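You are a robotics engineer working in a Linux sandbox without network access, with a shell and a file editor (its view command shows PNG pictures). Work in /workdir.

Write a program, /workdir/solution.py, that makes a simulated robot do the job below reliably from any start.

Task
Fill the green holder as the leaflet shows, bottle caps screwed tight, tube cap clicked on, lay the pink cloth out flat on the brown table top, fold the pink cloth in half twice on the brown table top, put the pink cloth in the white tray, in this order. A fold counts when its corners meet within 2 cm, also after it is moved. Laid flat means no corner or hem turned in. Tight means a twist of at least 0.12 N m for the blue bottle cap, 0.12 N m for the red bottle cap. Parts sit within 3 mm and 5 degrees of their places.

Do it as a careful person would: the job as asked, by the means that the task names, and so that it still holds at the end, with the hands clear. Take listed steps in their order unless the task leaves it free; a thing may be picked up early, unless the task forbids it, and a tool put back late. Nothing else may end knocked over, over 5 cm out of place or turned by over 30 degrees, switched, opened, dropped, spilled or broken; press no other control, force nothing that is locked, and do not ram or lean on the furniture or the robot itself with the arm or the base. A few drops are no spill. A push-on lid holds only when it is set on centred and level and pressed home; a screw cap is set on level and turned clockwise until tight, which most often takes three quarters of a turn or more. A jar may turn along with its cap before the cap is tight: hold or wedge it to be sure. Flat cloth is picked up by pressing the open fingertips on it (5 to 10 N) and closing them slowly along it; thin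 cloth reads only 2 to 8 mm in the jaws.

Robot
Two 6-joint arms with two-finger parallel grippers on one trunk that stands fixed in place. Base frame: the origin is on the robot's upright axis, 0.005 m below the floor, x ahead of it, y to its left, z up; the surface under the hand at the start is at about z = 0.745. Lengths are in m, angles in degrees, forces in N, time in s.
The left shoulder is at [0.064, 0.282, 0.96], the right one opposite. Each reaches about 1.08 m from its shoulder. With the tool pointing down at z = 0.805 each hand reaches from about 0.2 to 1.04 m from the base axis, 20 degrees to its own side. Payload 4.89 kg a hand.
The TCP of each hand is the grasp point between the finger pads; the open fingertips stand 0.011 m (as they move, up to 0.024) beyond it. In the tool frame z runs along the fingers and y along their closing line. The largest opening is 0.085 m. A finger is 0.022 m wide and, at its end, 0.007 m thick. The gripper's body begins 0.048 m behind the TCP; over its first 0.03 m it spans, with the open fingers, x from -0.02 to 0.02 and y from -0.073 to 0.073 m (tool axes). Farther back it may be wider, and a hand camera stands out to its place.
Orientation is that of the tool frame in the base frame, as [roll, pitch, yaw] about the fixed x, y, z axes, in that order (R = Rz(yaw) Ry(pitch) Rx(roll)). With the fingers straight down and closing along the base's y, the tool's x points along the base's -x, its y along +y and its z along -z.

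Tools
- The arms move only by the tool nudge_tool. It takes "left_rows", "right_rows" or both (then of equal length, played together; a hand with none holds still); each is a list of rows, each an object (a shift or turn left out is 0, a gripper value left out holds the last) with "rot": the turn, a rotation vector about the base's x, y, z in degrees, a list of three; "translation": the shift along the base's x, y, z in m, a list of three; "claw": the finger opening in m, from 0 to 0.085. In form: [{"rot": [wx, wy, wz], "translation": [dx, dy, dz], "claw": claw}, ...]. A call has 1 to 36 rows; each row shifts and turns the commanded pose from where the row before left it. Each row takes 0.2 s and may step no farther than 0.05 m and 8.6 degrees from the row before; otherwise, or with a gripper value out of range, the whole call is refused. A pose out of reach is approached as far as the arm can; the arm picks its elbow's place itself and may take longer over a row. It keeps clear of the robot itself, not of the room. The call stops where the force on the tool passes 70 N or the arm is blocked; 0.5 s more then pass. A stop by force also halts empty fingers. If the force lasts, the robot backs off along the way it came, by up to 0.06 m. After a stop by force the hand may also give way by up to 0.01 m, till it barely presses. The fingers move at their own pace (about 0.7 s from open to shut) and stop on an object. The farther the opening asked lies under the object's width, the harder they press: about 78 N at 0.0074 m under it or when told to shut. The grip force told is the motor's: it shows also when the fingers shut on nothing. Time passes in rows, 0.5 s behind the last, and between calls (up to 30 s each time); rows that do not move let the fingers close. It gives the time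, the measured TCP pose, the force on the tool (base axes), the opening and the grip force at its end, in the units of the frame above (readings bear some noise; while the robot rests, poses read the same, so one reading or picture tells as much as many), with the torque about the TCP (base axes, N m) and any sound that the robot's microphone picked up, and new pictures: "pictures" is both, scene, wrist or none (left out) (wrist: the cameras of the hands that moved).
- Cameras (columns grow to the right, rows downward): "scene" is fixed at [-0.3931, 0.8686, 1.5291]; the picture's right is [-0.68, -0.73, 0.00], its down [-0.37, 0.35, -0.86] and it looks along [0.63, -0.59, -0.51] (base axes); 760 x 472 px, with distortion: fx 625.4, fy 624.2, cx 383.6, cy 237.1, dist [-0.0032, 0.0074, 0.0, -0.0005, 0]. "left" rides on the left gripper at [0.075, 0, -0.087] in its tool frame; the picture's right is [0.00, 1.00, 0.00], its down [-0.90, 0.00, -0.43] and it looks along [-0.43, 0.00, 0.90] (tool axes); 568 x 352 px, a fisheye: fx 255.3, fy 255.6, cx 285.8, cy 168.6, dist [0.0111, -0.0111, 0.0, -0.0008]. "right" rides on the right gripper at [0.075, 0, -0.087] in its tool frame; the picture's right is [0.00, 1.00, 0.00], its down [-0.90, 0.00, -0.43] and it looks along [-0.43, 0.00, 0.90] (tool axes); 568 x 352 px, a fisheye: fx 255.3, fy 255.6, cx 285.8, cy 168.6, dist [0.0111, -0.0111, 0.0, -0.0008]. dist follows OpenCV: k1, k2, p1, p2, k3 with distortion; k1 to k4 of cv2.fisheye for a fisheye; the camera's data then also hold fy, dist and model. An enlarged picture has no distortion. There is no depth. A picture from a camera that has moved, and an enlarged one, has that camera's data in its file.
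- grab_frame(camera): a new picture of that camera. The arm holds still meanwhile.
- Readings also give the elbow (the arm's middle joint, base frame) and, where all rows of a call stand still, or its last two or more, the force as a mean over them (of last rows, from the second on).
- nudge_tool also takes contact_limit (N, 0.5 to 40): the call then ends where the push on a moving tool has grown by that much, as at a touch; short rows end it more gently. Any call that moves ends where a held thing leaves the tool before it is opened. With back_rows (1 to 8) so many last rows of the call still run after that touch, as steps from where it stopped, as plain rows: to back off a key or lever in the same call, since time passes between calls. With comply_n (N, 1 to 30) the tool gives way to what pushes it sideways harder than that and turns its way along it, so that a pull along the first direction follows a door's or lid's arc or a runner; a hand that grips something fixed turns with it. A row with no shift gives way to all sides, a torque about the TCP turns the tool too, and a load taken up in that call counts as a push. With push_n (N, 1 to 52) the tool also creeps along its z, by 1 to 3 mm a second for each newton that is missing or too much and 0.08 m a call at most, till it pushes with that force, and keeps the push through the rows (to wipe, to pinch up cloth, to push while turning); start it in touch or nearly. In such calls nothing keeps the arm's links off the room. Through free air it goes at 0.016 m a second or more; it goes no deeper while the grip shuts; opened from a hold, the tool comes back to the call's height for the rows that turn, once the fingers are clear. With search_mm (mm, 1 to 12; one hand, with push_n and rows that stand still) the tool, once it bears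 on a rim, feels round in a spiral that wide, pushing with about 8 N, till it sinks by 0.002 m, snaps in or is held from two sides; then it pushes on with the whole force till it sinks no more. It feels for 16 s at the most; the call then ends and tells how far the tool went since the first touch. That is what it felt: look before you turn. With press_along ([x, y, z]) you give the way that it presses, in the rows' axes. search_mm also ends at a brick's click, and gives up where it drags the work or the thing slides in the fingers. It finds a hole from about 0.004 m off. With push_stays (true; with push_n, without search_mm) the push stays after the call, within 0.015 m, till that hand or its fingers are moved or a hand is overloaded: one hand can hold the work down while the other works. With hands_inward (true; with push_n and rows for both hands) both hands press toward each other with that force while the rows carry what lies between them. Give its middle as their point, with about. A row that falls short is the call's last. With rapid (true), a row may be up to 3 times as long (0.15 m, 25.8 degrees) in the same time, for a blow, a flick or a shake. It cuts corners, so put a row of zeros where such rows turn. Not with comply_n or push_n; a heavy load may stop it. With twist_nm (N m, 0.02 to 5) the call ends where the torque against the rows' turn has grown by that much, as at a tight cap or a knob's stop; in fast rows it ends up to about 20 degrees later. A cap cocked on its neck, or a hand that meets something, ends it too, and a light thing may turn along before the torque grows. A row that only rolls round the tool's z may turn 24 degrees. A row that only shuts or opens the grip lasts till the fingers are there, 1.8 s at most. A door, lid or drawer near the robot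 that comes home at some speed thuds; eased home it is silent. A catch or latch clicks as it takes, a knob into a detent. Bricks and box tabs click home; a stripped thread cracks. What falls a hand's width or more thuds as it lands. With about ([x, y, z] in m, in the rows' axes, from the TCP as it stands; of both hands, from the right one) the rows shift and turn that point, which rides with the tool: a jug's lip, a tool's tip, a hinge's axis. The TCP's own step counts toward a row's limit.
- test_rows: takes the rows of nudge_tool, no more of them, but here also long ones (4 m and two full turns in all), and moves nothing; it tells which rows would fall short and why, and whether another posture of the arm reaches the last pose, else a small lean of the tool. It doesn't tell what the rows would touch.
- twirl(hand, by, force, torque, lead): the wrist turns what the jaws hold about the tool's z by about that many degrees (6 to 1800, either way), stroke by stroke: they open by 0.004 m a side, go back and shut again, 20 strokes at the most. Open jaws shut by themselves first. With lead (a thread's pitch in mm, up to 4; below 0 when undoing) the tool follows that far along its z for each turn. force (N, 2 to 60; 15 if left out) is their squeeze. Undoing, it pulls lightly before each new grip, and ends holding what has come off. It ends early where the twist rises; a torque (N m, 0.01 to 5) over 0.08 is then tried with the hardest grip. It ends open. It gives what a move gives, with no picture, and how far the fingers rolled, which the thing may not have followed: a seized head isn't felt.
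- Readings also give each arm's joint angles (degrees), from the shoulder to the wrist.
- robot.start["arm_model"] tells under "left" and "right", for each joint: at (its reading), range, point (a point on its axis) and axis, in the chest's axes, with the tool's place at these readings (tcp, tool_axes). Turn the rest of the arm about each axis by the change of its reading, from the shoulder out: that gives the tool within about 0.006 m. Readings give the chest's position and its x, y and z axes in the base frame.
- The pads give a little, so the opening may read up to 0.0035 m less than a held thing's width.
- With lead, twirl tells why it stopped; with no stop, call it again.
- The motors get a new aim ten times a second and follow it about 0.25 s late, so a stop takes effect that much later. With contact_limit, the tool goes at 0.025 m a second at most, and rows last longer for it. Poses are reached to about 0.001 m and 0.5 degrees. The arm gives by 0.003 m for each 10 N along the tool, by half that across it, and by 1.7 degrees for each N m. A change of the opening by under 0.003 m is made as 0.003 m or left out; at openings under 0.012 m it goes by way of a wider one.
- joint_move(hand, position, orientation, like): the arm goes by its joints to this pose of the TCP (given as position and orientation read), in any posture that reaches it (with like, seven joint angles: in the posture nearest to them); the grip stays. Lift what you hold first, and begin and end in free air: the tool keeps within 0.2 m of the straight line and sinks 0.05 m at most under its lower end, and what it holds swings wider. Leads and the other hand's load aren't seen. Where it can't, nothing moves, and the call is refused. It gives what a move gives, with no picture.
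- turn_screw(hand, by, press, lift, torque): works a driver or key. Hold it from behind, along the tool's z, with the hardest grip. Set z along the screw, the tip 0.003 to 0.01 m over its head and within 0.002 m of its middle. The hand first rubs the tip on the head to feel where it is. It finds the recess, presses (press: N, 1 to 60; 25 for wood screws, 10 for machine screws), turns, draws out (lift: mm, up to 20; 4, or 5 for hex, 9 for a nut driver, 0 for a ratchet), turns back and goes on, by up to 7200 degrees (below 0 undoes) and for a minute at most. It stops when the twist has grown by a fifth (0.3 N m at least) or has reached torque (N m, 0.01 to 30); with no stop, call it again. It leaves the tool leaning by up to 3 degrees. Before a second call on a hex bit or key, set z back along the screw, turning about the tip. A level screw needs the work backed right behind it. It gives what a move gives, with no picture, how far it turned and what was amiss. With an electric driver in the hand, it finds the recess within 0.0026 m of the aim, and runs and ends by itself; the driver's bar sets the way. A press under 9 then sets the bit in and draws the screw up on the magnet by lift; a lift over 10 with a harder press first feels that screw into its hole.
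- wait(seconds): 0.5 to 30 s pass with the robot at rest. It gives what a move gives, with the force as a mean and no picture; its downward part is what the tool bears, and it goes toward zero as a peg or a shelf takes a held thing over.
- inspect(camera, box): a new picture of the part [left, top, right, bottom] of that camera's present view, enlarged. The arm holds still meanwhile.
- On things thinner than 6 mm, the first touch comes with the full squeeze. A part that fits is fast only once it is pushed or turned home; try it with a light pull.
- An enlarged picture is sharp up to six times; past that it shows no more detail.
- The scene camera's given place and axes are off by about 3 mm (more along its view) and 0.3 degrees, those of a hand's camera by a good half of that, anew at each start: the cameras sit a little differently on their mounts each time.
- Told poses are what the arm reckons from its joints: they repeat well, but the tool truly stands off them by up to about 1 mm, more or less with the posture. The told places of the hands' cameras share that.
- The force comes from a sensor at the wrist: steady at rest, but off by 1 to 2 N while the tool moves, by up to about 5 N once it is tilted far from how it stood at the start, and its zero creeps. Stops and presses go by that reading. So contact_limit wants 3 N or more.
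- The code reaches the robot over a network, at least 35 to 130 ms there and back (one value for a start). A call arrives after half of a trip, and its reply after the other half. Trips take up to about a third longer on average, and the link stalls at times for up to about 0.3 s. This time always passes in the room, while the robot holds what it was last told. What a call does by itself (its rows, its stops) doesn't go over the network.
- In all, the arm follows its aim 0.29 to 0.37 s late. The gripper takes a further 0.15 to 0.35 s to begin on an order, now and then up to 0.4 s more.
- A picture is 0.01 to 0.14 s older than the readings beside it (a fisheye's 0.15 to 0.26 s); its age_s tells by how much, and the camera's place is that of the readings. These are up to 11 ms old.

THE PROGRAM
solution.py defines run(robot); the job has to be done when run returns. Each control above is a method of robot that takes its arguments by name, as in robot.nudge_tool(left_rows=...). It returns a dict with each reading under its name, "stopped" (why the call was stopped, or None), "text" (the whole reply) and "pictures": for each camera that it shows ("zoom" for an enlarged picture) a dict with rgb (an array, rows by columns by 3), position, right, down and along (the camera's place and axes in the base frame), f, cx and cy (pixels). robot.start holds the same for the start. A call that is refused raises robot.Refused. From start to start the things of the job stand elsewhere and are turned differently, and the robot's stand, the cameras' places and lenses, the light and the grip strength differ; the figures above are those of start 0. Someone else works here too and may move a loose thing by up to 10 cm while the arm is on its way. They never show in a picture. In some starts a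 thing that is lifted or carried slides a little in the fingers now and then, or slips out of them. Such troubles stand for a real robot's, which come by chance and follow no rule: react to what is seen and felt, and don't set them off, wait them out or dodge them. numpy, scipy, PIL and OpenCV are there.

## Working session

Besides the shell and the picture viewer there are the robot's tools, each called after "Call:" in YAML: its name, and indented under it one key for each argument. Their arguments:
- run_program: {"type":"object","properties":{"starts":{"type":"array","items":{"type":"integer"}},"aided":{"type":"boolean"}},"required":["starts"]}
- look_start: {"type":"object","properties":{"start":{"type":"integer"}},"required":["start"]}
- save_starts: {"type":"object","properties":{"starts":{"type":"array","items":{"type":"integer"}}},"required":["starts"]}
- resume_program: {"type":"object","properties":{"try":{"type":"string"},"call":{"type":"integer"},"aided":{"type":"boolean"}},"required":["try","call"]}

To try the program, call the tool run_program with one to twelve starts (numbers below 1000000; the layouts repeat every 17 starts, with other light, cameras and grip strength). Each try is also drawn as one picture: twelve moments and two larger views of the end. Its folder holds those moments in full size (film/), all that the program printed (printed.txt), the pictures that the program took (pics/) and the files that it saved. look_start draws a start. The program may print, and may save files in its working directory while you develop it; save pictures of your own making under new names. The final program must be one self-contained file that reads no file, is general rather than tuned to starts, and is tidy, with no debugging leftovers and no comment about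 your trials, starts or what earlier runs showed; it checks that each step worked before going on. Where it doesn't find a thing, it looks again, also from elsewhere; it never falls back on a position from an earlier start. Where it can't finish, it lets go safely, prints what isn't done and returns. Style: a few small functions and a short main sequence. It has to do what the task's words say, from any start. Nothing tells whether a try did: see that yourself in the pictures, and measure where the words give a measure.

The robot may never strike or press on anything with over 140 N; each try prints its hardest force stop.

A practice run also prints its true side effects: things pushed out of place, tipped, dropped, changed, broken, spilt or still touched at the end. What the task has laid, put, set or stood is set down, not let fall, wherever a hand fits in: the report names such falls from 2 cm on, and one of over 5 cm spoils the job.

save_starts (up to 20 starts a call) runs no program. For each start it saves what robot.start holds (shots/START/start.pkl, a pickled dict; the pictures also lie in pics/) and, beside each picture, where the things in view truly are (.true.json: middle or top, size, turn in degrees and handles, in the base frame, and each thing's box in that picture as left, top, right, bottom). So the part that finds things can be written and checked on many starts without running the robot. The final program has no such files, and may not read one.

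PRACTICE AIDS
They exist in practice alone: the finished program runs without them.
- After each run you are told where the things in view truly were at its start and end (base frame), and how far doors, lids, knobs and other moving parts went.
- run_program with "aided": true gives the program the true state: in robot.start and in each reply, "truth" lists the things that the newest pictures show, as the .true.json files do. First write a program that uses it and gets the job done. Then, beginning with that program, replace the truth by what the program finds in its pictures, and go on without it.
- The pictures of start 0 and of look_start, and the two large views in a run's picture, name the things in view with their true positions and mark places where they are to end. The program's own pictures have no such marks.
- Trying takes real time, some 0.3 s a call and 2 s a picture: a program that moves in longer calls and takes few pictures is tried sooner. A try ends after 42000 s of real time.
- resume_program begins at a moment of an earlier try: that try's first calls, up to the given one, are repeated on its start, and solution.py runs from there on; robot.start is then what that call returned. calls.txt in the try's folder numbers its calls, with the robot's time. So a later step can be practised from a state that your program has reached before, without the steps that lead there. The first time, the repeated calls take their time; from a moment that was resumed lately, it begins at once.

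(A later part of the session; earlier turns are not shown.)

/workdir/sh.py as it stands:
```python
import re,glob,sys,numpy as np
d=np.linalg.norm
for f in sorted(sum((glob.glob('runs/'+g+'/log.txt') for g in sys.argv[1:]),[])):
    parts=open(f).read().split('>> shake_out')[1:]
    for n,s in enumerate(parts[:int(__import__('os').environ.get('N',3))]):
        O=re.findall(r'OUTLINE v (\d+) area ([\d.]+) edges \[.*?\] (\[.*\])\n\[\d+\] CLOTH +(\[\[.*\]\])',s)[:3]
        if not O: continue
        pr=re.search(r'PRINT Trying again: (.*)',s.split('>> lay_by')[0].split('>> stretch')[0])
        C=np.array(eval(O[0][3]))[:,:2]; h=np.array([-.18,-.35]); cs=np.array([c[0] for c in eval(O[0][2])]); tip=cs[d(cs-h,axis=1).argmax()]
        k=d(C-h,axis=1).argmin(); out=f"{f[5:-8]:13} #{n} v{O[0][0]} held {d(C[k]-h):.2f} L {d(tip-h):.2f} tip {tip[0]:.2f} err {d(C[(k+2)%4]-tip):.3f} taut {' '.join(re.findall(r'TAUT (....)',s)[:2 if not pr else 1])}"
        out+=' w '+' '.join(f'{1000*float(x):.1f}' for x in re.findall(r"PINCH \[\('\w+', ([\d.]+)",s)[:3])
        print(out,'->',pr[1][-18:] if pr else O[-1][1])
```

```bash
cd /workdir && cat src/20_vision.py src/40_scene.py; cat exp/res.py exp/known.py; ls exp runs | tail -80
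```

```text
# ---------------------------------------------------------------- pictures

# Hues as (log red/green, log blue/green), counted from the hue of the brown table top; shade deepens them.
HUES = {"brown": [(0, 0), (-0.04, 0.06)], "white": [(-0.22, 0.24), (-0.17, 0.13), (-0.28, 0.08)],
        "pink": [(0.03, 0.32), (0.1, 0.23)], "yellow": [(-0.06, -0.55), (0, -1.1)], "orange": [(0.48, -0.62), (0.5, -1.0)],
        "red": [(0.5, 0.2), (0.85, -0.15), (0.92, -0.55)], "purple": [(0.08, 0.7), (0.33, 1.05)],
        "blue": [(-0.52, 0.65), (-0.7, 0.85)], "teal": [(-0.83, 0.28)], "green": [(-0.55, -0.05), (-0.95, -0.3)]}
COLOURS = list(HUES) + ["black"]
CAMERA = Pose([0.075, 0, -0.087], np.c_[Y, unit([-0.9026, 0, -0.4305]), unit([-0.4305, 0, 0.9026])])
FREE_VIEW = 17.0


class View:
    """An enlarged (distortion-free) picture of a hand camera, with the colour of each pixel."""

    def __init__(self, rig, hand, picture):
        self.mount, self.hand = rig.mount, hand
        self.tool, self.opening = rig.pose(hand), rig.width(hand)
        axes = np.c_[picture["right"], picture["down"], picture["along"]]
        self.told = Pose(picture["position"], Rotation.from_matrix(axes).as_matrix())
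        self.f, self.middle = picture["f"], np.array([picture["cx"], picture["cy"]])
        self.rgb = np.asarray(picture["rgb"], np.float32)
        self.shape = self.rgb.shape[:2]
        self.hidden = shadow(self, self.tool, fingers(self.opening))
        self.classify(rig.browns)

    @property
    def camera(self):
        return self.told @ self.mount[self.hand]

    def classify(self, browns):
        logs = np.log(cv2.GaussianBlur(self.rgb, (0, 0), 1.0) + 4)
        tones = np.dstack([logs[..., [0, 2]] - logs[..., [1]], logs.mean(axis=2)])
        some = tones[::4, ::4][self.hidden[::4, ::4] == 0]
        brown = browns.get(self.hand, np.array([0.2, -0.28, 4.5]))
        for reach in (0.1, 0.08) if self.hand in browns else (0.2, 0.14, 0.1, 0.08):
            near = (norm(some[:, :2] - brown[:2]) < reach) & (some[:, 2] > 3.7)
            if near.mean() > 0.06:
                brown = np.median(some[near], axis=0)
        if near.mean() > 0.35:
            browns[self.hand] = brown
        self.hue, self.light = np.float32(tones - brown)[..., :2], tones[..., 2] - brown[2]
        gaps = [np.min([norm(self.hue - np.float32(hue)) for hue in hues], axis=0) for hues in HUES.values()]
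        self.colours = np.argmin(gaps, axis=0)
        dark = self.light < np.where(self.mask("white"), -0.55, -1.0)
        self.colours[dark & self.mask("brown", "white", "pink")] = COLOURS.index("black")

    def mask(self, *names):
        return np.isin(self.colours, [COLOURS.index(name) for name in names])

    def pixels(self, points):
        local = self.camera.inv()(points)
        return local[..., :2] / np.maximum(local[..., 2:], 1e-3) * self.f + self.middle

    def on_plane(self, pixels, z):
        camera = self.camera
        rays = np.c_[(np.reshape(pixels, (-1, 2)) - self.middle) / self.f, np.ones(np.size(pixels) // 2)] @ camera.R.T
        return camera.p + rays * (z - camera.p[2]) / np.minimum(rays[:, 2:], -0.02)

    def holds(self, pixels, margin=2):
        return np.all((pixels >= margin) & (pixels < np.array(self.shape[::-1]) - 1 - margin), axis=-1)


def picture(rig, hand, points):
    """An enlarged picture that takes in the given points, as far as the camera sees them."""
    lens = rig.robot.start["pictures"][hand]
    local = (rig.pose(hand) @ CAMERA).inv()(points)
    angle = np.minimum(np.arctan2(norm(local[:, :2]), local[:, 2]), 1.0)
    spots = unit(local[:, :2]) * angle[:, None] * lens["f"] + [lens["cx"], lens["cy"]]
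    size = np.array(lens["rgb"].shape[1::-1])
    low = np.clip(spots.min(axis=0), 0, size - 60)
    high = np.clip(spots.max(axis=0), low + 60, size)
    reply = rig.call("inspect", camera=hand, box=[int(v) for v in (*low, *high)])
    return View(rig, hand, reply["pictures"]["zoom"])


def ring(centre, radius):
    return np.array([centre + radius * level(angle) for angle in range(0, 360, 30)])


def viewpoint(arm, target, height, side=180.0):
    """A reachable hand pose whose camera sees the target, clear of the fingers, from about overhead."""
    for back in np.arange(0, 0.6, 0.02):
        eye = target + height * Z + back * unit(at_height(arm.base - target, 0))
        along = unit(target - eye)
        right = unit(np.cross(along, level(side)))
        pose = Pose(eye, turn(right, -FREE_VIEW) @ np.c_[right, np.cross(along, right), along]) @ CAMERA.inv()
        if arm.reaches(pose):
            return pose
    raise Trouble("a place to look at is out of reach")


def outlines(mask, least):
    """Outer contours of the mask's patches of at least so many pixels, the largest first."""
    found = cv2.findContours(mask.astype(np.uint8), cv2.RETR_EXTERNAL, cv2.CHAIN_APPROX_NONE)[0]
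    found = sorted(found, key=cv2.contourArea, reverse=True)
    return [each[:, 0].astype(float) for each in found if cv2.contourArea(each) >= least]


# ---------------------------------------------------------------- the things and the holder

def turned(*profile):
    """Sections of a round body from (z, radius) pairs."""
    return [(z, r, r, r) for z, r in profile]


def rounded(a, b, height, r):
    """Sections of a box with rounded edges."""
    steps = ((0, 1), (0.3 * r, 0.3), (r, 0), (height - r, 0), (height - 0.3 * r, 0.3), (height, 1))
    return [(z, a - r * inset, b - r * inset, r * (1 - inset) + 0.1) for z, inset in steps]


def distance_to(sections, points):
    """About how far points (in the body's frame) are outside a body."""
    z, *sizes = np.array(sections, float).T / 1000
    a, b, r = (np.interp(points[:, 2], z, size) for size in sizes)
    corner = abs(points[:, :2]) - np.c_[a - r, b - r]
    out = np.c_[norm(np.maximum(corner, 0)) + np.minimum(corner.max(axis=1), 0) - r,
                np.maximum(z[0] - points[:, 2], points[:, 2] - z[-1])]
    return norm(np.maximum(out, 0)) + np.minimum(out.max(axis=1), 0)


class Thing:
    """A loose part: convex bodies round its z axis, from its foot up, and where it was seen last.

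    It is held at the height hold, squeezed by give (mm). A dark end is not fitted; it only tells how the thing lies.
    """

    def __init__(self, name, colours, bodies, hold, dark_end=None, give=4):
        self.name, self.colours, self.hold, self.give = name, colours, hold / 1000, give / 1000
        self.bodies, self.dark_end = bodies + [dark_end] * bool(dark_end), dark_end
        self.solids = [solid(body) for body in bodies]
        self.coloured, self.corners = np.concatenate(self.solids), np.concatenate([solid(body) for body in self.bodies])
        self.points = np.concatenate([spread(solid(body)) for body in self.bodies])
        self.half = np.array(bodies[0])[:, 1:3].max(axis=0) / 1000
        self.round, self.height = np.ptp(self.half) < 0.002, self.corners[:, 2].max()
        self.pose, self.trust, self.home = None, 0.0, False

    @property
    def upright(self):
        return self.pose.R[2, 2] > 0.97

    @property
    def middle(self):
        return self.pose(Z * self.height / 2)

    def mask(self, view):
        mask = cv2.morphologyEx(np.uint8(view.mask(*self.colours)), cv2.MORPH_CLOSE, np.ones((3, 3), np.uint8))
        return cv2.fillPoly(mask, [np.int32(patch) for patch in outlines(mask, 100)], 1)

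    def fit(self, view, pose, freedom, hidden=0):
        return fit(view, self.mask(view), lambda at: silhouette(view, at, self.solids), pose, freedom, view.hidden | hidden)

    def resting(self, R):
        """Its pose, turned so, on a level surface with its middle over the origin."""
        return Pose(at_height(-R[:, 2] * self.height / 2, -np.min(self.corners @ R[2])), R)

    def rests(self):
        """The ways it can lie on a level surface: for each face, its poses all the way round."""
        for R in [np.eye(3), turn(X, 90)] + [turn(Y, 90)] * (not self.round):
            yaws = [0] if self.round and R[2, 2] > 0.5 else range(0, 360, 12)
            yield [self.resting(turn(Z, yaw) @ R) for yaw in yaws]

    def laid_over(self, view, hull, pose):
        """A pose shifted to lie under a patch of a picture, and how well the two overlap."""
        for _ in range(2):
            middles = view.on_plane([middle_of(hull), middle_of(self.drawn(view, pose))], pose(self.coloured)[:, 2].mean())
            pose = pose.shifted(middles[0] - middles[1])
        return pose, self.overlap(view, hull, pose)

    def drawn(self, view, pose):
        return cv2.convexHull(np.float32(view.pixels(pose(self.coloured))))

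    def overlap(self, view, hull, pose):
        drawn = self.drawn(view, pose)
        both = cv2.intersectConvexConvex(hull, drawn)[0]
        return both / (cv2.contourArea(hull) + cv2.contourArea(drawn) - both) * self.end_seen(view, pose)

    def askew(self, views, hulls):
        """The pose, turned any way, that best explains a patch in each of several views; and how well."""
        rays = [unit(view.on_plane(middle_of(hull), 0)[0] - view.camera.p) for view, hull in zip(views, hulls)]
        across = [np.eye(3) - np.outer(ray, ray) for ray in rays]
        middle = np.linalg.solve(sum(across), sum(each @ view.camera.p for each, view in zip(across, views)))
        placed = lambda u: Pose(middle).varied(u * np.repeat([0.02, 1], 3)) @ Pose(-Z * self.coloured[:, 2].max() / 2)
        misfit = lambda u: 1 - np.mean([self.overlap(view, hull, placed(u)) for view, hull in zip(views, hulls)])
        starts = sorted(np.c_[np.zeros((300, 3)), Rotation.random(300, 0).as_rotvec()], key=misfit)[:4]
        best = min((minimize(misfit, u, method="Nelder-Mead", options={"initial_simplex": u + 0.2 * np.eye(7, 6), "maxfev": 300})
                    for u in starts), key=lambda result: result.fun)
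        return placed(best.x), 1 - best.fun

    def shows(self, view, pose, mask):
        """How much of its place in a picture lies in a mask."""
        place = cv2.erode(shadow(view, pose, self.solids), np.ones((3, 3), np.uint8)) > 0
        return mask[place].sum() / max(place.sum(), 1)

    def sighting(self, view, guess):
        """The fitted pose on the table, and how far outline and colours bear it out."""
        pose, share = self.fit(view, guess, ANY_PLACE)
        tint = self.shows(view, pose, self.mask(view)) ** 0.5 * min(1, self.shows(view, pose, view.mask(self.colours[0])) / 0.3)
        whole = view.holds(view.pixels(pose(self.coloured))).mean()
        return pose, share * tint * whole * self.end_seen(view, pose) * (1 if self.dark_end or pose.R[2, 2] > 0.9 else 0.9)

    def hollow(self, view):
        """Whether the middle of a cap's upper end is darker than its rim."""
        rim, middle = (sample(view.light, view.pixels(ring(self.pose(Z * self.height), r))[None]).mean() for r in (0.0098, 0.004))
        return rim - middle > 0.12

    def end_seen(self, view, pose):
        """A factor from 0.75 to 1 for how well a dark end shows where this pose puts it."""
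        if not self.dark_end:
            return 1.0
        spots = view.pixels(pose(np.outer(np.linspace(0.72, 0.92, 6) * self.height, Z)))
        return 0.75 + 0.25 * np.mean((sample(view.light, spots[None]) < -0.4) & view.holds(spots))


def make_things():
    neck = [turned((61.5, 7.5), (70.5, 7.5), (74.5, 3.6)), turned((74, 3.7), (81, 1.9))]
    screw_cap = [turned((0, 11.3), (19.3, 11.3), (22.7, 9.6))]
    return {thing.name: thing for thing in (
        Thing("cleaner bottle", ("white", "blue", "teal"), [rounded(19, 12, 62, 4)] + neck, 47),
        Thing("anti-static bottle", ("white", "red", "orange"), [rounded(15, 11, 62, 4)] + neck, 47),
        Thing("block", ("teal",), [rounded(14, 20, 52.4, 3)], 39, give=9),
        Thing("blower", ("orange",), [turned((0, 11), (7, 16.6), (20, 18.3), (34, 19), (46, 17.6), (53, 12.6), (61, 4.5))],
              38, turned((61, 4.2), (92, 1.8)), give=8),
        Thing("tube", ("purple",), [turned((0, 11), (61, 11)), turned((61, 8.4), (66, 7.8), (72, 3.4))], 48),
        Thing("brush", ("yellow",), [[(0, 6.2, 5.4, 4), (2, 8, 7, 5.5), (75, 8, 7, 5.5)]], 64, turned((75, 6.5), (115, 7.5))),
        Thing("blue cap", ("blue",), screw_cap, 14),
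        Thing("red cap", ("red",), screw_cap, 14),
        Thing("tube cap", ("white",), [turned((0, 11.4), (15.8, 11.4))], 13))}


# The holder's frame lies in the middle of its top, with the labelled front toward -x.
HOLDER = [(-26, 31, 126, 0), (0, 31, 126, 0)]
POCKETS = {"cleaner bottle": (98, 12.7, 19.7, 0), "anti-static bottle": (52, 11.7, 15.7, 0),
           "brush": (18, 8.7, 8.7, 8.7), "tube": (-12, 11.7, 11.7, 11.7),
           "blower": (-54, 19.7, 19.7, 19.7), "block": (-101, 20.7, 14.7, 0)}
POCKET_DEPTH = 0.022
TABLE_FROM_HOLDER = Pose([0.059, -0.315, -0.026])
LEAFLET_FROM = 0.02
TRAY, TRAY_RIM, TRAY_Y = 0.22, 0.02, -0.33
ANY_PLACE = (0.01, 0.01, 0, 0, 0, 10)


def holder_rims():
    loops = [solid(HOLDER[1:])[::-1]] + [solid([(0, *size)], Y * y / 1000) for y, *size in POCKETS.values()]
    return np.concatenate([around(loop, loop, 0.002) for loop in loops])


def fit_holder(view, pose, freedom, hidden=0, reach=0.005):
    green = view.mask("green")
    top = green & (view.light > np.percentile(view.light[green], 75) - 0.4) if green.any() else green
    rims = holder_rims()
    rims = rims[view.holds(view.pixels(pose(rims[:, 0])))]
    return fit(view, top, lambda _: rims, pose, freedom, view.hidden | hidden, reach)


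def find_holder(view, height):
    """The holder's pose, from the green patch that its rims fit best; None if there is none."""
    found = []
    for patch in outlines(view.mask("green"), 800)[:3]:
        middle, sides, angle = cv2.minAreaRect(np.float32(view.on_plane(patch, height)[:, :2]))
        for yaw in np.array([0, 180]) + angle + 90 * (sides[0] > sides[1]):
            guess = Pose(at_height(middle, height), turn(Z, yaw))
            found.append(fit_holder(view, guess, (0.01, 0.01, 0.015, 0, 0, 3), reach=0.012))
    pose, share = max(found, key=lambda each: each[1], default=(None, 0))
    return pose if share > 0.55 else None


class Scene:
    """What is known of the table: its frame, the holder, the things and the cloth."""

    def __init__(self, holder):
        self.holder, self.table = holder, holder @ TABLE_FROM_HOLDER
        self.z, self.tray = self.table.p[2], self.table @ Pose([-0.15, TRAY_Y, 0])
        self.things, self.cloth = make_things(), np.empty((0, 3))

    def known(self, but=None):
        return [thing for thing in self.things.values() if thing.pose and thing is not but]

    def covered(self, view, things):
        return shadow(view, Pose(), [thing.pose(solid(body)) for thing in things for body in thing.bodies])

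    def top(self, view, beyond=0.0):
        """The pixels that show the table in front of the leaflet, and so much of the bench beyond its left end."""
        return shadow(view, self.table, [np.array([(x, y, 0) for x in (-0.338, LEAFLET_FROM) for y in (-0.21, 0.588 + beyond)])])

    def bare(self, view):
        """The same without the holder and what it holds."""
        taken = shadow(view, self.holder, [solid(HOLDER)]) | self.covered(view, [t for t in self.known() if t.home])
        return self.top(view) & ~taken

    def patches(self, view, mask, thinnest=3):
        """The hulls of those patches of a mask that are large enough for a thing."""
        mask = cv2.morphologyEx(mask, cv2.MORPH_OPEN, np.ones((thinnest, thinnest), np.uint8))
        return [cv2.convexHull(np.float32(patch)) for patch in outlines(mask, (0.012 * view.f / (view.camera.p[2] - self.z)) ** 2)]

    def strays(self, view, thing):
        """Patches of a thing's colours that no other thing accounts for, as far as it may have rolled."""
        alike = self.covered(view, [other for other in self.known(but=thing) if set(other.colours) & set(thing.colours)])
        free = self.top(view, 0.2 * thing.round) & ~cv2.dilate(alike | view.hidden, np.ones((7, 7), np.uint8))
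        return self.patches(view, thing.mask(view) & free, 7)

    def guesses(self, view, thing):
        """Resting poses that might explain a patch of the thing's colours."""
        for hull in self.patches(view, thing.mask(view) & self.bare(view)):
            spot = view.on_plane(middle_of(hull), self.z)[0]
            for rests in thing.rests():
                laid = sorted((thing.laid_over(view, hull, rest.shifted(spot)) for rest in rests), key=lambda g: -g[1])
                yield from (pose for pose, overlap in laid[:3] if overlap > 0.5)

    def update(self, view):
        """Give each loose thing the place that a view, or else an earlier one, bears out best."""
        loose, sightings = [thing for thing in self.things.values() if not thing.home], []
        for thing in loose:
            guesses, thing.trust = list(self.guesses(view, thing)), thing.trust * 0.8
            if thing.pose and view.holds(view.pixels(thing.pose(thing.corners)), 8).all():
                guesses, thing.trust = guesses + [thing.pose], 0.0
                if thing.shows(view, thing.pose, view.mask("brown")) > 0.5:
                    thing.pose = None
            sightings += [(*thing.sighting(view, guess), thing) for guess in guesses]
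        for pose, trust, thing in sorted(sightings, key=lambda sighting: -sighting[1]):
            middle = pose(Z * thing.height / 2)
            rivals = [thing] + [other for other in loose if other.pose and norm((other.middle - middle)[:2]) < 0.019]
            if trust > max(0.6, *(rival.trust for rival in rivals)):
                for rival in rivals:
                    rival.pose, rival.trust = None, 0.0
                thing.pose, thing.trust = pose, trust
        self.note_cloth(view)

    def note_cloth(self, view):
        pink = cv2.erode(np.uint8(view.mask("pink")) & self.bare(view), np.ones((7, 7), np.uint8))
        points = view.on_plane(np.argwhere(pink[::5, ::5])[:, ::-1] * 5, self.z + 0.01)
        self.cloth = np.r_[self.cloth[~view.holds(view.pixels(self.cloth))], points]

    def clearance(self, points, but=None):
        """How near points come to the leaflet, the tray's rim, the holder and the things; the cloth may be brushed."""
        low = points[points[:, 2] < self.z + 0.15]
        x, y, z = self.table.inv()(points).T
        gaps = [np.maximum.reduce([LEAFLET_FROM + 0.4 * z - x, -0.12 - y, z - 0.28]).min()]
        x, y, z = abs(self.tray.inv()(points)).T
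        gaps.append(np.maximum(abs(np.maximum(x, y) - TRAY / 2) - 0.004, z - TRAY_RIM).min())
        for pose, bodies in [(self.holder, [HOLDER])] + [(each.pose, each.bodies) for each in self.known(but)]:
            near = pose.inv()(low[norm(low - pose.p) < 0.16])
            gaps += [distance_to(body, near).min() for body in bodies if len(near)]
        lowest = low[low[:, 2] < self.z + 0.025]
        if len(lowest) and len(self.cloth):
            gaps.append(0.002 + KDTree(self.cloth[:, :2]).query(lowest[:, :2])[0].min() / 2)
        return min(gaps)


def middle_of(polygon):
    moments = cv2.moments(polygon)
    return np.array([moments["m10"], moments["m01"]]) / max(moments["m00"], 1e-9)

def resumed(robot):
    st=robot.start
    if 'arm_model' not in st or 'left' not in st.get('pictures',{}):
        st.update(robot.wait(seconds=0.5))
        st['arm_model']={'left': {'at': [2.68, 12.69, 0.0, 93.26, 105.97, 90.01, 2.64], 'range': [[-170.0, 170.0], [-95.0, 112.0], [0.0, 0.0], [2.0, 164.0], [-66.0, 273.0], [-170.0, 170.0], [-175.0, 175.0]], 'point': [[0.06, 0.42, 0.0], [0.0536, 0.2821, 0.0], [0.0536, 0.2821, 0.0], [0.153, 0.4086, 0.4146], [0.5295, 0.3911, 0.3069], [0.5235, 0.2642, 0.3069], [0.6235, 0.2595, 0.2069]], 'axis': [[0.0, 0.0, -1.0], [0.0467, 0.9989, 0.0], [0.0, 0.0, 0.0], [0.0467, 0.9989, 0.0], [-0.0467, -0.9989, 0.0], [0.9989, -0.0467, 0.0004], [-0.0004, -0.0002, 1.0]], 'slides': [False, False, False, False, False, False, False], 'tcp': [0.6235, 0.2596, 0.0649], 'tool_axes': [[-1.0, 0.0005, -0.0004], [0.0005, 1.0, 0.0002], [0.0004, 0.0002, -1.0]]}, 'right': {'at': [11.77, 4.04, 0.0, 101.62, 105.59, 90.02, 11.87], 'range': [[-170.0, 170.0], [-95.0, 112.0], [0.0, 0.0], [2.0, 164.0], [-66.0, 273.0], [-170.0, 170.0], [-175.0, 175.0]], 'point': [[0.06, -0.42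, 0.0], [0.0318, -0.2849, 0.0], [0.0318, -0.2849, 0.0], [0.0879, -0.407, 0.4239], [0.4574, -0.33, 0.3182], [0.4315, -0.2057, 0.3182], [0.5293, -0.1853, 0.2181]], 'axis': [[0.0, 0.0, 1.0], [-0.204, 0.979, 0.0], [0.0, 0.0, 0.0], [-0.204, 0.979, 0.0], [0.204, -0.979, 0.0], [-0.979, -0.204, 0.0011], [-0.001, -0.0005, -1.0]], 'slides': [False, False, False, False, False, False, False], 'tcp': [0.5291, -0.1854, 0.076], 'tool_axes': [[-1.0, 0.0018, 0.001], [0.0018, 1.0, -0.0005], [-0.001, -0.0005, -1.0]]}}
        lens=dict(f=255.3,cx=285.8,cy=168.6,rgb=np.zeros((352,568,3),np.uint8))
        st['pictures']={'left':lens,'right':lens}
    return Rig(robot)
KNOWN={'9': ([0.80515, -0.13137, 0.73986], -5.24, [6e-05, 0.00073, -0.00464]), '16': ([0.91478, -0.01808, 0.74866], 2.35, [-0.00133, -0.00025, 0.0006]), '7': ([0.82303, -0.08517, 0.73566], 0.8, [0.0021, 0.00158, -0.00277]), '11': ([0.77418, -0.08988, 0.72986], -2.29, [0.00084, 0.00116, 0.00109]), '13': ([0.81284, -0.1005, 0.74886], -0.16, [-0.0021, 0.00057, -0.00078]), '0': ([0.76276, -0.07362, 0.74516], 4.91, [-0.0004, 0.00057, -0.00113]), '10': ([0.77226, -0.08081, 0.73586], -2.86, [-0.00102, 0.00239, -0.00303]), '6': ([0.80557, -0.05801, 0.74136], -6.07, [3e-05, -0.002, -0.00157]), '15': ([0.80267, -0.01862, 0.74246], -3.57, [0.00022, 0.00138, -0.00116]), '14': ([0.85762, 0.02251, 0.74506], 5.82, [0.00074, 0.00029, 0.0007])}
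def resumed_scene(robot):
    rig=resumed(robot); T=true_table(rig)
    k=min(KNOWN,key=lambda k:norm(T.p-KNOWN[k][0])); p,yaw,m=KNOWN[k]; log('RESUMED',k)
    scene=given_scene(p,yaw); rig.mount['left']=Pose(m); rig.arm['right'].table=scene.table
    return rig,scene
def closecam(rig,p,tag='',r=36):
    if not _cam: _cam.update(rig.call('grab_frame',camera='scene')['pictures']['scene'])
    c=_cam; d=p-c['position']; u=c['f']*np.array([d@c['right'],d@c['down']])/(d@c['along'])+[c['cx'],c['cy']]
    u=np.clip(u,r+1,[758-r,470-r])
    z=rig.call('inspect',camera='scene',box=[int(v) for v in (*(u-[r,r*.75]),*(u+[r,r*.75]))])['pictures']['zoom']; cv2.imwrite(f'c{len(_views):03d}.jpg',z['rgb'][...,::-1]); _views.append(0)
    return corners(rig,tag)
_cam={}
def corners(rig,tag=''):
    for cam in ('left','right','scene'):
        if truth(rig,'pink cloth') and 'own_corners' in truth(rig,'pink cloth') and rig.reading.get('pictures'): break
        rig.call('grab_frame',camera=cam)
    return _S[0].table.inv()(cloth_truth(rig,_S[0].table,tag)['own_corners'])
025_start0
026_start0
027_start0
028_start0
029_start0
030_start0
031_start0
032_start0
033_start0
034_start0
035_start0
036_start0
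037_start0
038_start0
039_start0
040_start0
041_start0
042_start0
043_start0
044_start0
045_start0
046_start0
047_start0
047_start10
047_start11
047_start13
047_start14
047_start15
047_start16
047_start6
047_start7
047_start9
048_start0
049_start10
050_start10
051_start10
052_start10
053_start10
054_start10
055_start10
056_start18
057_start18
058_start18
059_start32
060_start16
060_start3
061_start0
061_start1
061_start12
061_start16
061_start6
061_start8
062_start0
063_start102
063_start110
064_start10
065_start10
066_start10
067_start10
068_start10
069_start10
070_start10
071_start10
072_start10
073_start10
074_start10
075_start10
076_start10
077_start1
077_start102
077_start110
077_start12
077_start2
077_start3
077_start4
077_start5
078_start102
078_start110
079_start10
080_start10
```

```bash
cd /workdir && N=5 python3 sh.py '047_*' '05[6-9]_*' '063_*' '077_*' '078_*'; python3 cs.py '047_*' | cut -c1-260; python3 cs.py '07[78]_*' | cut -c1-400
```

```text
047_start0    #0 v32 held 0.03 L 0.32 tip -0.13 err 0.035 taut 0.28 w 2.3 2.3 0.3 -> oth was not caught
047_start0    #1 v35 held 0.03 L 0.39 tip -0.30 err 0.001 taut 0.34 0.23 w 2.3 1.7 2.3 -> 0.762
047_start0    #2 v39 held 0.02 L 0.37 tip -0.24 err 0.004 taut 0.35 0.23 w 1.7 1.7 2.3 -> 0.87
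047_start10   #0 v32 held 0.03 L 0.35 tip -0.09 err 0.047 taut 0.3  0.23 w 2.3 2.7 1.6 -> 0.82
047_start11   #0 v32 held 0.01 L 0.27 tip -0.26 err 0.015 taut 0.22 0.27 w 5.5 2.4 2.9 -> 0.311
047_start11   #1 v38 held 0.02 L 0.34 tip -0.28 err 0.017 taut 0.31 0.23 w 1.9 2.4 3.1 -> 0.803
047_start13   #0 v36 held 0.02 L 0.36 tip -0.27 err 0.009 taut 0.35 w 2.8 3.2 0.0 -> oth was not caught
047_start14   #0 v34 held 0.02 L 0.36 tip -0.17 err 0.002 taut 0.36 0.23 w 3.2 2.7 2.4 -> 0.713
047_start15   #0 v35 held 0.02 L 0.34 tip -0.13 err 0.002 taut 0.30 0.24 w 2.8 2.8 2.4 -> 0.694
047_start16   #0 v27 held 0.03 L 0.32 tip -0.20 err 0.044 taut 0.28 0.27 w 2.3 2.3 2.3 -> 0.615
047_start16   #1 v30 held 0.02 L 0.36 tip -0.30 err 0.004 taut 0.34 0.23 w 1.7 1.7 2.3 -> 0.683
047_start16   #2 v34 held 0.03 L 0.31 tip -0.27 err 0.015 taut 0.26 0.23 w 1.7 2.0 4.3 -> 0.439
047_start16   #3 v38 held 0.01 L 0.36 tip -0.18 err 0.004 taut 0.34 w 1.7 2.3 2.3 -> th has slipped out
047_start16   #4 v41 held 0.13 L 0.26 tip -0.23 err 0.004 taut  w 1.2 -> t get at the cloth
047_start6    #0 v32 held 0.03 L 0.29 tip -0.17 err 0.023 taut 0.28 0.25 w 1.7 2.1 4.0 -> 0.373
047_start6    #1 v37 held 0.03 L 0.29 tip -0.18 err 0.003 taut 0.27 0.25 w 3.6 2.7 2.7 -> 0.625
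047_start6    #2 v41 held 0.02 L 0.33 tip -0.26 err 0.024 taut 0.31 0.23 w 2.3 1.7 2.7 -> 0.863
047_start7    #0 v37 held 0.03 L 0.34 tip -0.14 err 0.047 taut 0.29 w 2.7 4.1 0.9 -> th has slipped out
047_start7    #1 v40 held 0.02 L 0.37 tip -0.20 err 0.001 taut 0.36 0.23 w 2.0 2.0 3.2 -> 0.702
047_start9    #0 v32 held 0.03 L 0.37 tip -0.15 err 0.001 taut 0.37 0.24 w 2.6 2.6 1.3 -> 0.922
063_start102  #0 v31 held 0.03 L 0.32 tip -0.15 err 0.042 taut 0.29 w 2.8 3.1 1.5 -> th has slipped out
063_start102  #1 v34 held 0.06 L 0.17 tip -0.21 err 0.006 taut  w 4.0 -> t get at the cloth
063_start102  #2 v36 held 0.03 L 0.33 tip -0.18 err 0.003 taut 0.33 w 3.7 2.8 2.5 -> loth does not show
063_start102  #3 v40 held 0.04 L 0.36 tip -0.22 err 0.001 taut 0.31 0.24 w 2.8 2.5 1.9 -> 0.86
063_start102  #4 v51 held 0.08 L 0.15 tip -0.15 err 0.108 taut  w 2.8 -> t get at the cloth
063_start110  #0 v31 held 0.03 L 0.32 tip -0.08 err 0.040 taut  w 2.4 -> t get at the cloth
063_start110  #1 v33 held 0.31 L 0.40 tip -0.12 err 0.146 taut  w 1.2 -> th has slipped out
063_start110  #2 v34 held 0.03 L 0.27 tip -0.14 err 0.002 taut 0.28 0.22 w 2.0 2.0 2.4 -> 0.823
063_start110  #3 v44 held 0.03 L 0.36 tip -0.35 err 0.004 taut 0.31 0.23 w 2.4 2.0 2.7 -> 0.888
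063_start110  #4 v50 held 0.03 L 0.38 tip -0.12 err 0.007 taut 0.33 0.23 w 2.4 3.2 2.4 -> 0.8
078_start102  #0 v34 held 0.03 L 0.30 tip -0.15 err 0.029 taut 0.23 w 2.8 1.5 1.5 -> th has slipped out
078_start102  #1 v37 held 0.03 L 0.34 tip -0.23 err 0.004 taut 0.35 w 2.8 2.8 1.5 -> th has slipped out
078_start102  #2 v40 held 0.10 L 0.17 tip -0.20 err 0.091 taut  w 4.3 -> t get at the cloth
078_start102  #3 v42 held 0.01 L 0.19 tip -0.14 err 0.220 taut  w 6.8 -> t get at the cloth
078_start102  #4 v44 held 0.03 L 0.16 tip -0.18 err 0.128 taut  w 4.7 -> t get at the cloth
078_start110  #0 v37 held 0.03 L 0.32 tip -0.08 err 0.050 taut  w 2.4 -> t get at the cloth
078_start110  #1 v39 held 0.01 L 0.25 tip -0.32 err 0.003 taut 0.27 w 2.0 2.0 -> loth does not show
078_start110  #2 v42 held 0.03 L 0.19 tip -0.27 err 0.105 taut  w 2.7 -> t get at the cloth
078_start110  #3 v44 held 0.03 L 0.21 tip -0.10 err 0.083 taut  w 3.2 -> t get at the cloth
078_start110  #4 v46 held 0.03 L 0.34 tip -0.30 err 0.013 taut 0.30 0.22 w 2.4 2.4 2.0 -> 0.791
047_start0 [0.7627 KIT@169 0.32e0 SHAKE 0.36e0 0.45e0 !was not caught 0.38e0 SHAKE 0.36e0 0.43e1 0.76e2 EDGE !was not caught 0.69e0 SHAKE 0.49e0 0.52e1 0.87e4 0.91e4 0.93e4 CRASH
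077_start1 [0.9102 KIT@32 CRASH
077_start102 [0.7618 KIT@30 CRASH
077_start110 [0.9516 KIT@30 CRASH
077_start12 [0.8861 KIT@30 CRASH
077_start2 [0.8316 KIT@30 CRASH
077_start3 [0.7813 KIT@30 CRASH
077_start4 [0.8568 KIT@30 CRASH
077_start5 [0.8259 KIT@30 CRASH
078_start102 [0.7621 KIT@177 0.31e0 SHAKE 0.22e1 0.47e0 !as slipped out 0.27e0 SHAKE 0.30e0 0.42e1 !as slipped out 0.24e0 SHAKE 0.10e0 !t at the cloth 0.14e0 SHAKE 0.12e0 !t at the cloth 0.13e0 SHAKE 0.09e0 !t at the cloth 0.16e0 SHAKE 0.36e0 0.44e0 ! does not show 0.23e0 SHAKE 0.30e0 0.38e0 ! does not show 0.26e0 SHAKE 0.28e0 0.39e0 0.34e0 SHAKE 0.34e0 0.33e0 0.83e1 EDGE 0.88e2 EDGE !t at the clo
078_start110 [0.9515 KIT@184 0.31e0 SHAKE 0.40e0 !t at the cloth 0.28e0 SHAKE 0.33e0 0.54e0 ! does not show 0.28e0 SHAKE 0.30e0 !t at the cloth 0.31e0 SHAKE 0.20e0 !t at the cloth 0.33e0 SHAKE 0.46e0 0.61e2 0.79e2 EDGE 0.91e4 STR 0.94e4 STR 0.94e4 FLAT@356(skew 7) 0.47e2 
     @368 fold1 [[3,16,6],[-5,-4,5]] near [-0.3565  0.0876] box[0.2982 0.15 ] 0.474 L46 w0.002,0.002 0.05e0 0.25e0 
     @382 fold2 [[8,4,-8],[3,0,-3],[-3,1,5],[-8,-5,6]] max 22 [-0.2006  0.1016] box[0.1532 0.1579] 0.253 L46 slid22 w0.0032,0.0044 0.25e0 
     @415 tray [[6,1,-3],[9,-4,-1],[-5,4,1],[-10,0,4]] max 20 [-0.0885 -0.2506] box[0.1566 0.1555] 0.248Traceback (most recent call last):
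  File "/workdir/cs.py", line 24, in <module>
    if ' STEP' in l: out.append('box'+re.sub(r'\s+',' ',l.split(' 0 ',1)[1].strip()))
                                                        ~~~~~~~~~~~~~~~~^^^
IndexError: list index out of range
```

```bash
cd /workdir && ls -t exp | head -5; cat exp/$(ls -t exp | head -1); grep -v '^\[[0-9]*\]     ' runs/080_start10/log.txt | cut -c1-220 | head -60
```

```text
i5.py
rel.py
i3.py
i4.py
h1.py
def run(robot):
    rig,scene=resumed_scene(robot); h='right'; o=see_cloth(rig,scene); park(rig,scene,'left'); F=o.box(scene.table)[0]
    def do(seq,**k):
        t=rig.reading['time']; rig.rows({h:[{} if c is None else {'claw':c} for c in seq]},**k); return f"{rig.width(h)*1000:.1f}:{rig.reading[h+'_grip_force']:.0f}({rig.reading['time']-t:.1f}s,F{rig.force(h)[2]:.0f})"
    N=None; spots=iter([F([x,y,0]) for x in (-.1,-.035,.035,.1) for y in (-.1,-.035,.035,.1)])
    for v in (1,2,3,4):
        for k in range(4):
            p=next(spots); pose=tip_at(p,hand_down(p,180).R)
            rig.move(h,at_least(rig.pose(h),scene.z+.06),pose.shifted(Z*.03),claw=PINCH)
            rig.follow({h:[pose.shifted(Z*.001)]},step=.005,contact_limit=8)
            if v==1: r=[do([N]*3+[.03,.02,.01,0]+[N]*3,push_n=7),do([0]),do([.0035,0])]
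            if v==2: r=[do([N]*3+[0]+[N]*3,push_n=7)]
            if v==3: r=[do([N]*3,push_n=5),do([.03,.02,.01,0])]
            if v==4: r=[do([N]*3+[.03,.02,.012],push_n=7),do([0])]
            rig.shift(h,Z*.015,step=.01); r.append(do([N])); log('TEST',v,*r)
            rig.shift(h,-Z*.012,step=.01); do([.015,.03,.045])
[0] RESUMED 10
[2] OUTLINE v 0 area 0.931 edges [0.287, 0.278, 0.317, 0.282] [([-0.022, -0.153], 81, 2.7, [279, 269]), ([-0.026, 0.124], 95, 0.2, [286, 279]), ([-0.311, 0.158], 93, 1.7, [279, 287]), ([-0.304, -0.159], 92, 0.7, [22, 44]
[2] CLOTH  [[-0.306, 0.155, 0.002], [-0.025, 0.123, 0.005], [-0.025, -0.15, 0.005], [-0.316, -0.141, 0.002]] 0.92 0.747
[10] TEST 1 2.0:54(4.3s,F2) 2.0:55(0.9s,F2) 2.0:21(6.3s,F3) 2.0:22(1.0s,F-0)
[19] TEST 1 2.0:31(4.0s,F3) 2.0:30(0.9s,F13) 2.0:54(2.0s,F0) 2.0:55(0.9s,F0)
[28] TEST 1 2.3:8(17.5s,F7) 2.3:7(0.9s,F7) 2.0:55(2.0s,F1) 2.0:55(0.9s,F0)
[37] TEST 1 2.3:25(8.5s,F7) 2.3:24(0.9s,F7) 2.0:55(2.2s,F1) 2.0:54(1.0s,F-0)
[44] TEST 2 2.0:18(7.0s,F7) 2.0:18(0.9s,F-0)
[51] TEST 2 2.3:10(6.9s,F7) 2.3:9(1.0s,F-0)
[58] TEST 2 2.3:7(6.9s,F7) 2.3:8(1.0s,F0)
[65] TEST 2 2.0:54(3.0s,F8) 2.0:55(0.9s,F-0)
[73] TEST 3 40.2:0(1.3s,F5) 2.0:32(2.7s,F10) 2.0:32(0.9s,F-0)
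[81] TEST 3 40.2:1(1.4s,F6) 2.3:55(3.2s,F12) 2.0:54(0.9s,F-1)
[89] TEST 3 40.2:1(1.3s,F7) 2.0:28(7.4s,F11) 2.0:28(0.9s,F-0)
[97] TEST 3 40.2:1(1.3s,F6) 2.3:15(7.4s,F10) 2.3:14(0.9s,F-0)
[105] TEST 4 11.7:1(2.9s,F7) 2.0:54(1.6s,F6) 2.0:55(0.9s,F-0)
[113] TEST 4 11.3:0(2.9s,F8) 2.3:13(5.7s,F8) 2.3:14(0.9s,F-0)
[121] TEST 4 12.1:0(3.8s,F8) 2.0:54(1.7s,F8) 2.0:54(1.0s,F-0)
[129] TEST 4 11.3:1(2.8s,F6) 3.1:12(5.7s,F6) 3.1:13(1.0s,F-1)
```

```bash
cd /workdir && grep -h PINCH runs/078_*/log.txt runs/063_*/log.txt | cut -c1-130 | head -70; cat cm.py
```

```text
[186] PINCH [('right', 0.0028, 18.7, 0.7, 37, 0)]
[196] PINCH [('left', 0.0015, 43.9, 0.6, 54, 0), ('right', 0.0028, 18.6, 0.8, 69, 0)]
[208] PINCH [('left', 0.0015, 13.4, 0.8, -52, 0), ('right', 0.0028, 18.5, 0.7, 87, 0)]
[225] PINCH [('right', 0.0028, 18.3, 0.9, -22, 0)]
[235] PINCH [('left', 0.0028, 43.8, 0.6, 29, 0), ('right', 0.0028, 18.8, 1.5, 69, 0)]
[247] PINCH [('left', 0.0015, 6.8, 0.1, -33, 0), ('right', 0.0028, 18.4, 0.9, 82, 0)]
[262] PINCH [('right', 0.0043, 43.7, 1.2, -4, 0)]
[267] PINCH []
[281] PINCH [('right', 0.0068, 32.4, 0.6, 70, 0)]
[286] PINCH []
[300] PINCH [('right', 0.0047, 43.5, 1.3, 15, 0)]
[305] PINCH []
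[319] PINCH [('right', 0.0019, 10.3, 1.3, -52, 0)]
[329] PINCH [('left', 0.0019, 11.2, 0.3, 67, 0), ('right', 0.0019, 9.3, 1.1, 69, 0)]
[350] PINCH [('right', 0.0065, 21.8, 1.4, 79, 0)]
[364] PINCH [('left', 0.0025, 8.0, 0.8, 17, 0), ('right', 0.0028, 5.7, 0.9, -111, 0)]
[385] PINCH [('right', 0.004, 12.3, 0.5, 42, 0)]
[395] PINCH [('left', 0.0043, 12.7, 0.5, 52, 0), ('right', 0.004, 12.6, 0.9, 69, 0)]
[407] PINCH [('left', 0.0037, 22.2, 0.2, 26, 0), ('right', 0.004, 12.0, 0.6, 87, 0)]
[421] PINCH [('right', 0.0025, 36.5, 0.7, 33, 0)]
[431] PINCH [('left', 0.0025, 16.6, 0.8, 44, 0), ('right', 0.0025, 36.3, 1.2, 69, 0)]
[443] PINCH [('left', 0.0025, 9.8, 0.7, -30, 0), ('right', 0.0025, 37.3, 0.6, 82, 0)]
[456] PINCH [('left', 0.0071, 39.0, 0.7, 8, 0), ('right', 0.0028, 44.0, 0.7, -48, 0)]
[464] PINCH []
[486] PINCH [('left', 0.0031, 8.9, 6.2, 9, 0), ('right', 0.0031, 11.6, 6.1, -45, 0)]
[193] PINCH [('right', 0.0024, 49.0, 0.8, 28, 0)]
[198] PINCH []
[212] PINCH [('right', 0.002, 42.9, 1.0, 11, 0)]
[230] PINCH [('left', 0.002, 79.4, 0.7, 16, 0), ('right', 0.002, 42.4, 0.7, 80, 0)]
[251] PINCH [('right', 0.0027, 79.9, 1.1, 2, 0)]
[256] PINCH []
[270] PINCH [('right', 0.0032, 79.8, 0.9, -49, 0)]
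[275] PINCH []
[289] PINCH [('right', 0.0024, 12.6, 1.2, 58, 0)]
[303] PINCH [('left', 0.0024, 14.3, 0.7, 43, 0), ('right', 0.0024, 12.6, 0.6, -100, 0)]
[315] PINCH [('left', 0.002, 79.7, 0.9, -48, 0), ('right', 0.0024, 12.5, 0.7, -90, 0)]
[328] PINCH [('left', 0.0024, 51.5, 2.0, -4, 20), ('right', 0.002, 49.4, 0.9, 142, 0)]
[361] PINCH [('left', 0.0024, 16.7, 0.9, 70, 0), ('right', 0.0024, 17.4, 1.2, 94, 0)]
[175] PINCH [('right', 0.0028, 21.0, 0.9, 37, 0)]
[185] PINCH [('left', 0.0031, 44.4, 0.8, 40, 0), ('right', 0.0028, 20.2, 0.9, 69, 0)]
[197] PINCH [('left', 0.0015, 13.8, 0.5, -25, 0), ('right', 0.0028, 19.6, 1.0, 84, 0)]
[213] PINCH [('right', 0.004, 26.5, 0.8, -37, 0)]
[218] PINCH []
[232] PINCH [('right', 0.0037, 15.0, 0.9, 73, 0)]
[242] PINCH [('left', 0.0028, 8.7, 0.9, 50, 0), ('right', 0.0037, 15.3, 0.9, 69, 0)]
[262] PINCH [('left', 0.0025, 44.4, 1.0, 46, 0), ('right', 0.0012, 12.4, 1.3, -14, 0)]
[278] PINCH [('right', 0.0028, 20.4, 1.2, 54, 0)]
[288] PINCH [('left', 0.0025, 6.5, 0.8, 37, 0), ('right', 0.0028, 19.4, 1.0, -111, 0)]
[300] PINCH [('left', 0.0019, 24.3, 0.7, -48, 0), ('right', 0.0028, 19.8, 0.9, -97, 0)]
[321] PINCH [('left', 0.0028, 9.7, 0.5, 60, 0), ('right', 0.0025, 12.3, 1.1, 92, 0)]
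[370] PINCH [('right', 0.0028, 10.4, 0.9, 18, 0)]
[375] PINCH []
[391] PINCH [('right', 0.0077, 32.9, 2.1, 1, 40)]
[396] PINCH []
[412] PINCH [('right', 0.0043, 43.8, 0.5, 10, 0)]
[417] PINCH []
[431] PINCH [('right', 0.0028, 17.7, 0.6, 90, 0)]
[441] PINCH [('left', 0.0028, 16.7, 0.2, 23, 0), ('right', 0.0028, 18.3, 0.4, 69, 0)]
[453] PINCH [('left', 0.0025, 15.3, 0.3, -38, 0), ('right', 0.0028, 17.3, 0.6, 85, 0)]
[470] PINCH [('left', 0.0028, 43.4, 2.6, -76, 0), ('right', 0.0025, 11.9, 3.2, 58, 0)]
[483] PINCH [('left', 0.0025, 13.4, 2.7, 14, 0), ('right', 0.0025, 13.4, 3.4, -52, 0)]
[504] PINCH [('left', 0.0025, 10.3, 0.9, 56, 0), ('right', 0.0025, 32.6, 0.5, 89, 0)]
[544] PINCH [('right', 0.0015, 43.9, 0.9, -21, 0)]
[554] PINCH [('left', 0.0025, 15.0, 0.4, 44, 0), ('right', 0.0015, 44.1, 1.2, 69, 0)]
[566] PINCH [('left', 0.0028, 31.6, 0.8, -21, 0), ('right', 0.0015, 44.1, 1.2, 85, 0)]
[580] PINCH [('right', 0.0031, 19.4, 1.0, 76, 0)]
[590] PINCH [('left', 0.0025, 14.9, 0.8, 33, 0), ('right', 0.0031, 19.1, 0.9, -111, 0)]
[602] PINCH [('left', 0.0019, 16.8, 1.0, -44, 0), ('right', 0.0031, 19.4, 0.8, -99, 0)]
[623] PINCH [('left', 0.0025, 12.6, 0.9, 58, 0), ('right', 0.0025, 12.0, 1.3, 91, 0)]
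[664] PINCH [('right', 0.0025, 15.9, 0.6, 55, 0)]
import cv2,glob,sys,numpy as np
# cm.py RUNGLOB [cols w] [pattern]: montage of cloth views
cols=int(sys.argv[2]) if len(sys.argv)>2 else 5; w=int(sys.argv[3]) if len(sys.argv)>3 else 300
pat=sys.argv[4] if len(sys.argv)>4 else 'c*.jpg'
ims=[]
for d in sorted(glob.glob('runs/'+sys.argv[1])):
  for f in sorted(glob.glob(d+'/'+pat)):
    i=cv2.imread(f); s=w/max(i.shape[:2]); i=cv2.resize(i,None,fx=s,fy=s,interpolation=cv2.INTER_AREA)
    c=np.zeros((int(w*(0.63 if 'scene' in pat else 1))+1,w+1,3),np.uint8); i=i[:c.shape[0],:c.shape[1]]; c[:i.shape[0],:i.shape[1]]=i
    cv2.putText(c,d.split('start')[1]+':'+f.split('/')[-1][:4],(3,14),0,.5,(255,255,0),1); ims.append(c)
ims+=[ims[0]*0]*(-len(ims)%cols)
cv2.imwrite('m.png',np.vstack([np.hstack(ims[i:i+cols]) for i in range(0,len(ims),cols)]))
```

```bash
cd /workdir && grep -B1 SCOOPW runs/07[4568]_start1*/log.txt | grep -o 'w0[0-9.]* g[0-9.]*\|SCOOPW.*' | tr '\n' ' '; python3 cm.py '078_start102' 8 200
```

```text
SCOOPW 0.0,0.0008 SCOOPW 0.0043,0.0035 w0.0027 g14.8 w0.0035 g18.1 SCOOPW 0.0027,0.0035 w0.0043 g54.9 w0.0031 g55.1 SCOOPW 0.0043,0.0031 w0.002 g79.5 w0.002 g79.6 SCOOPW 0.002,0.002 w0.0032 g79.4 w0.0044 g25.3 SCOOPW 0.0032,0.0044 
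```

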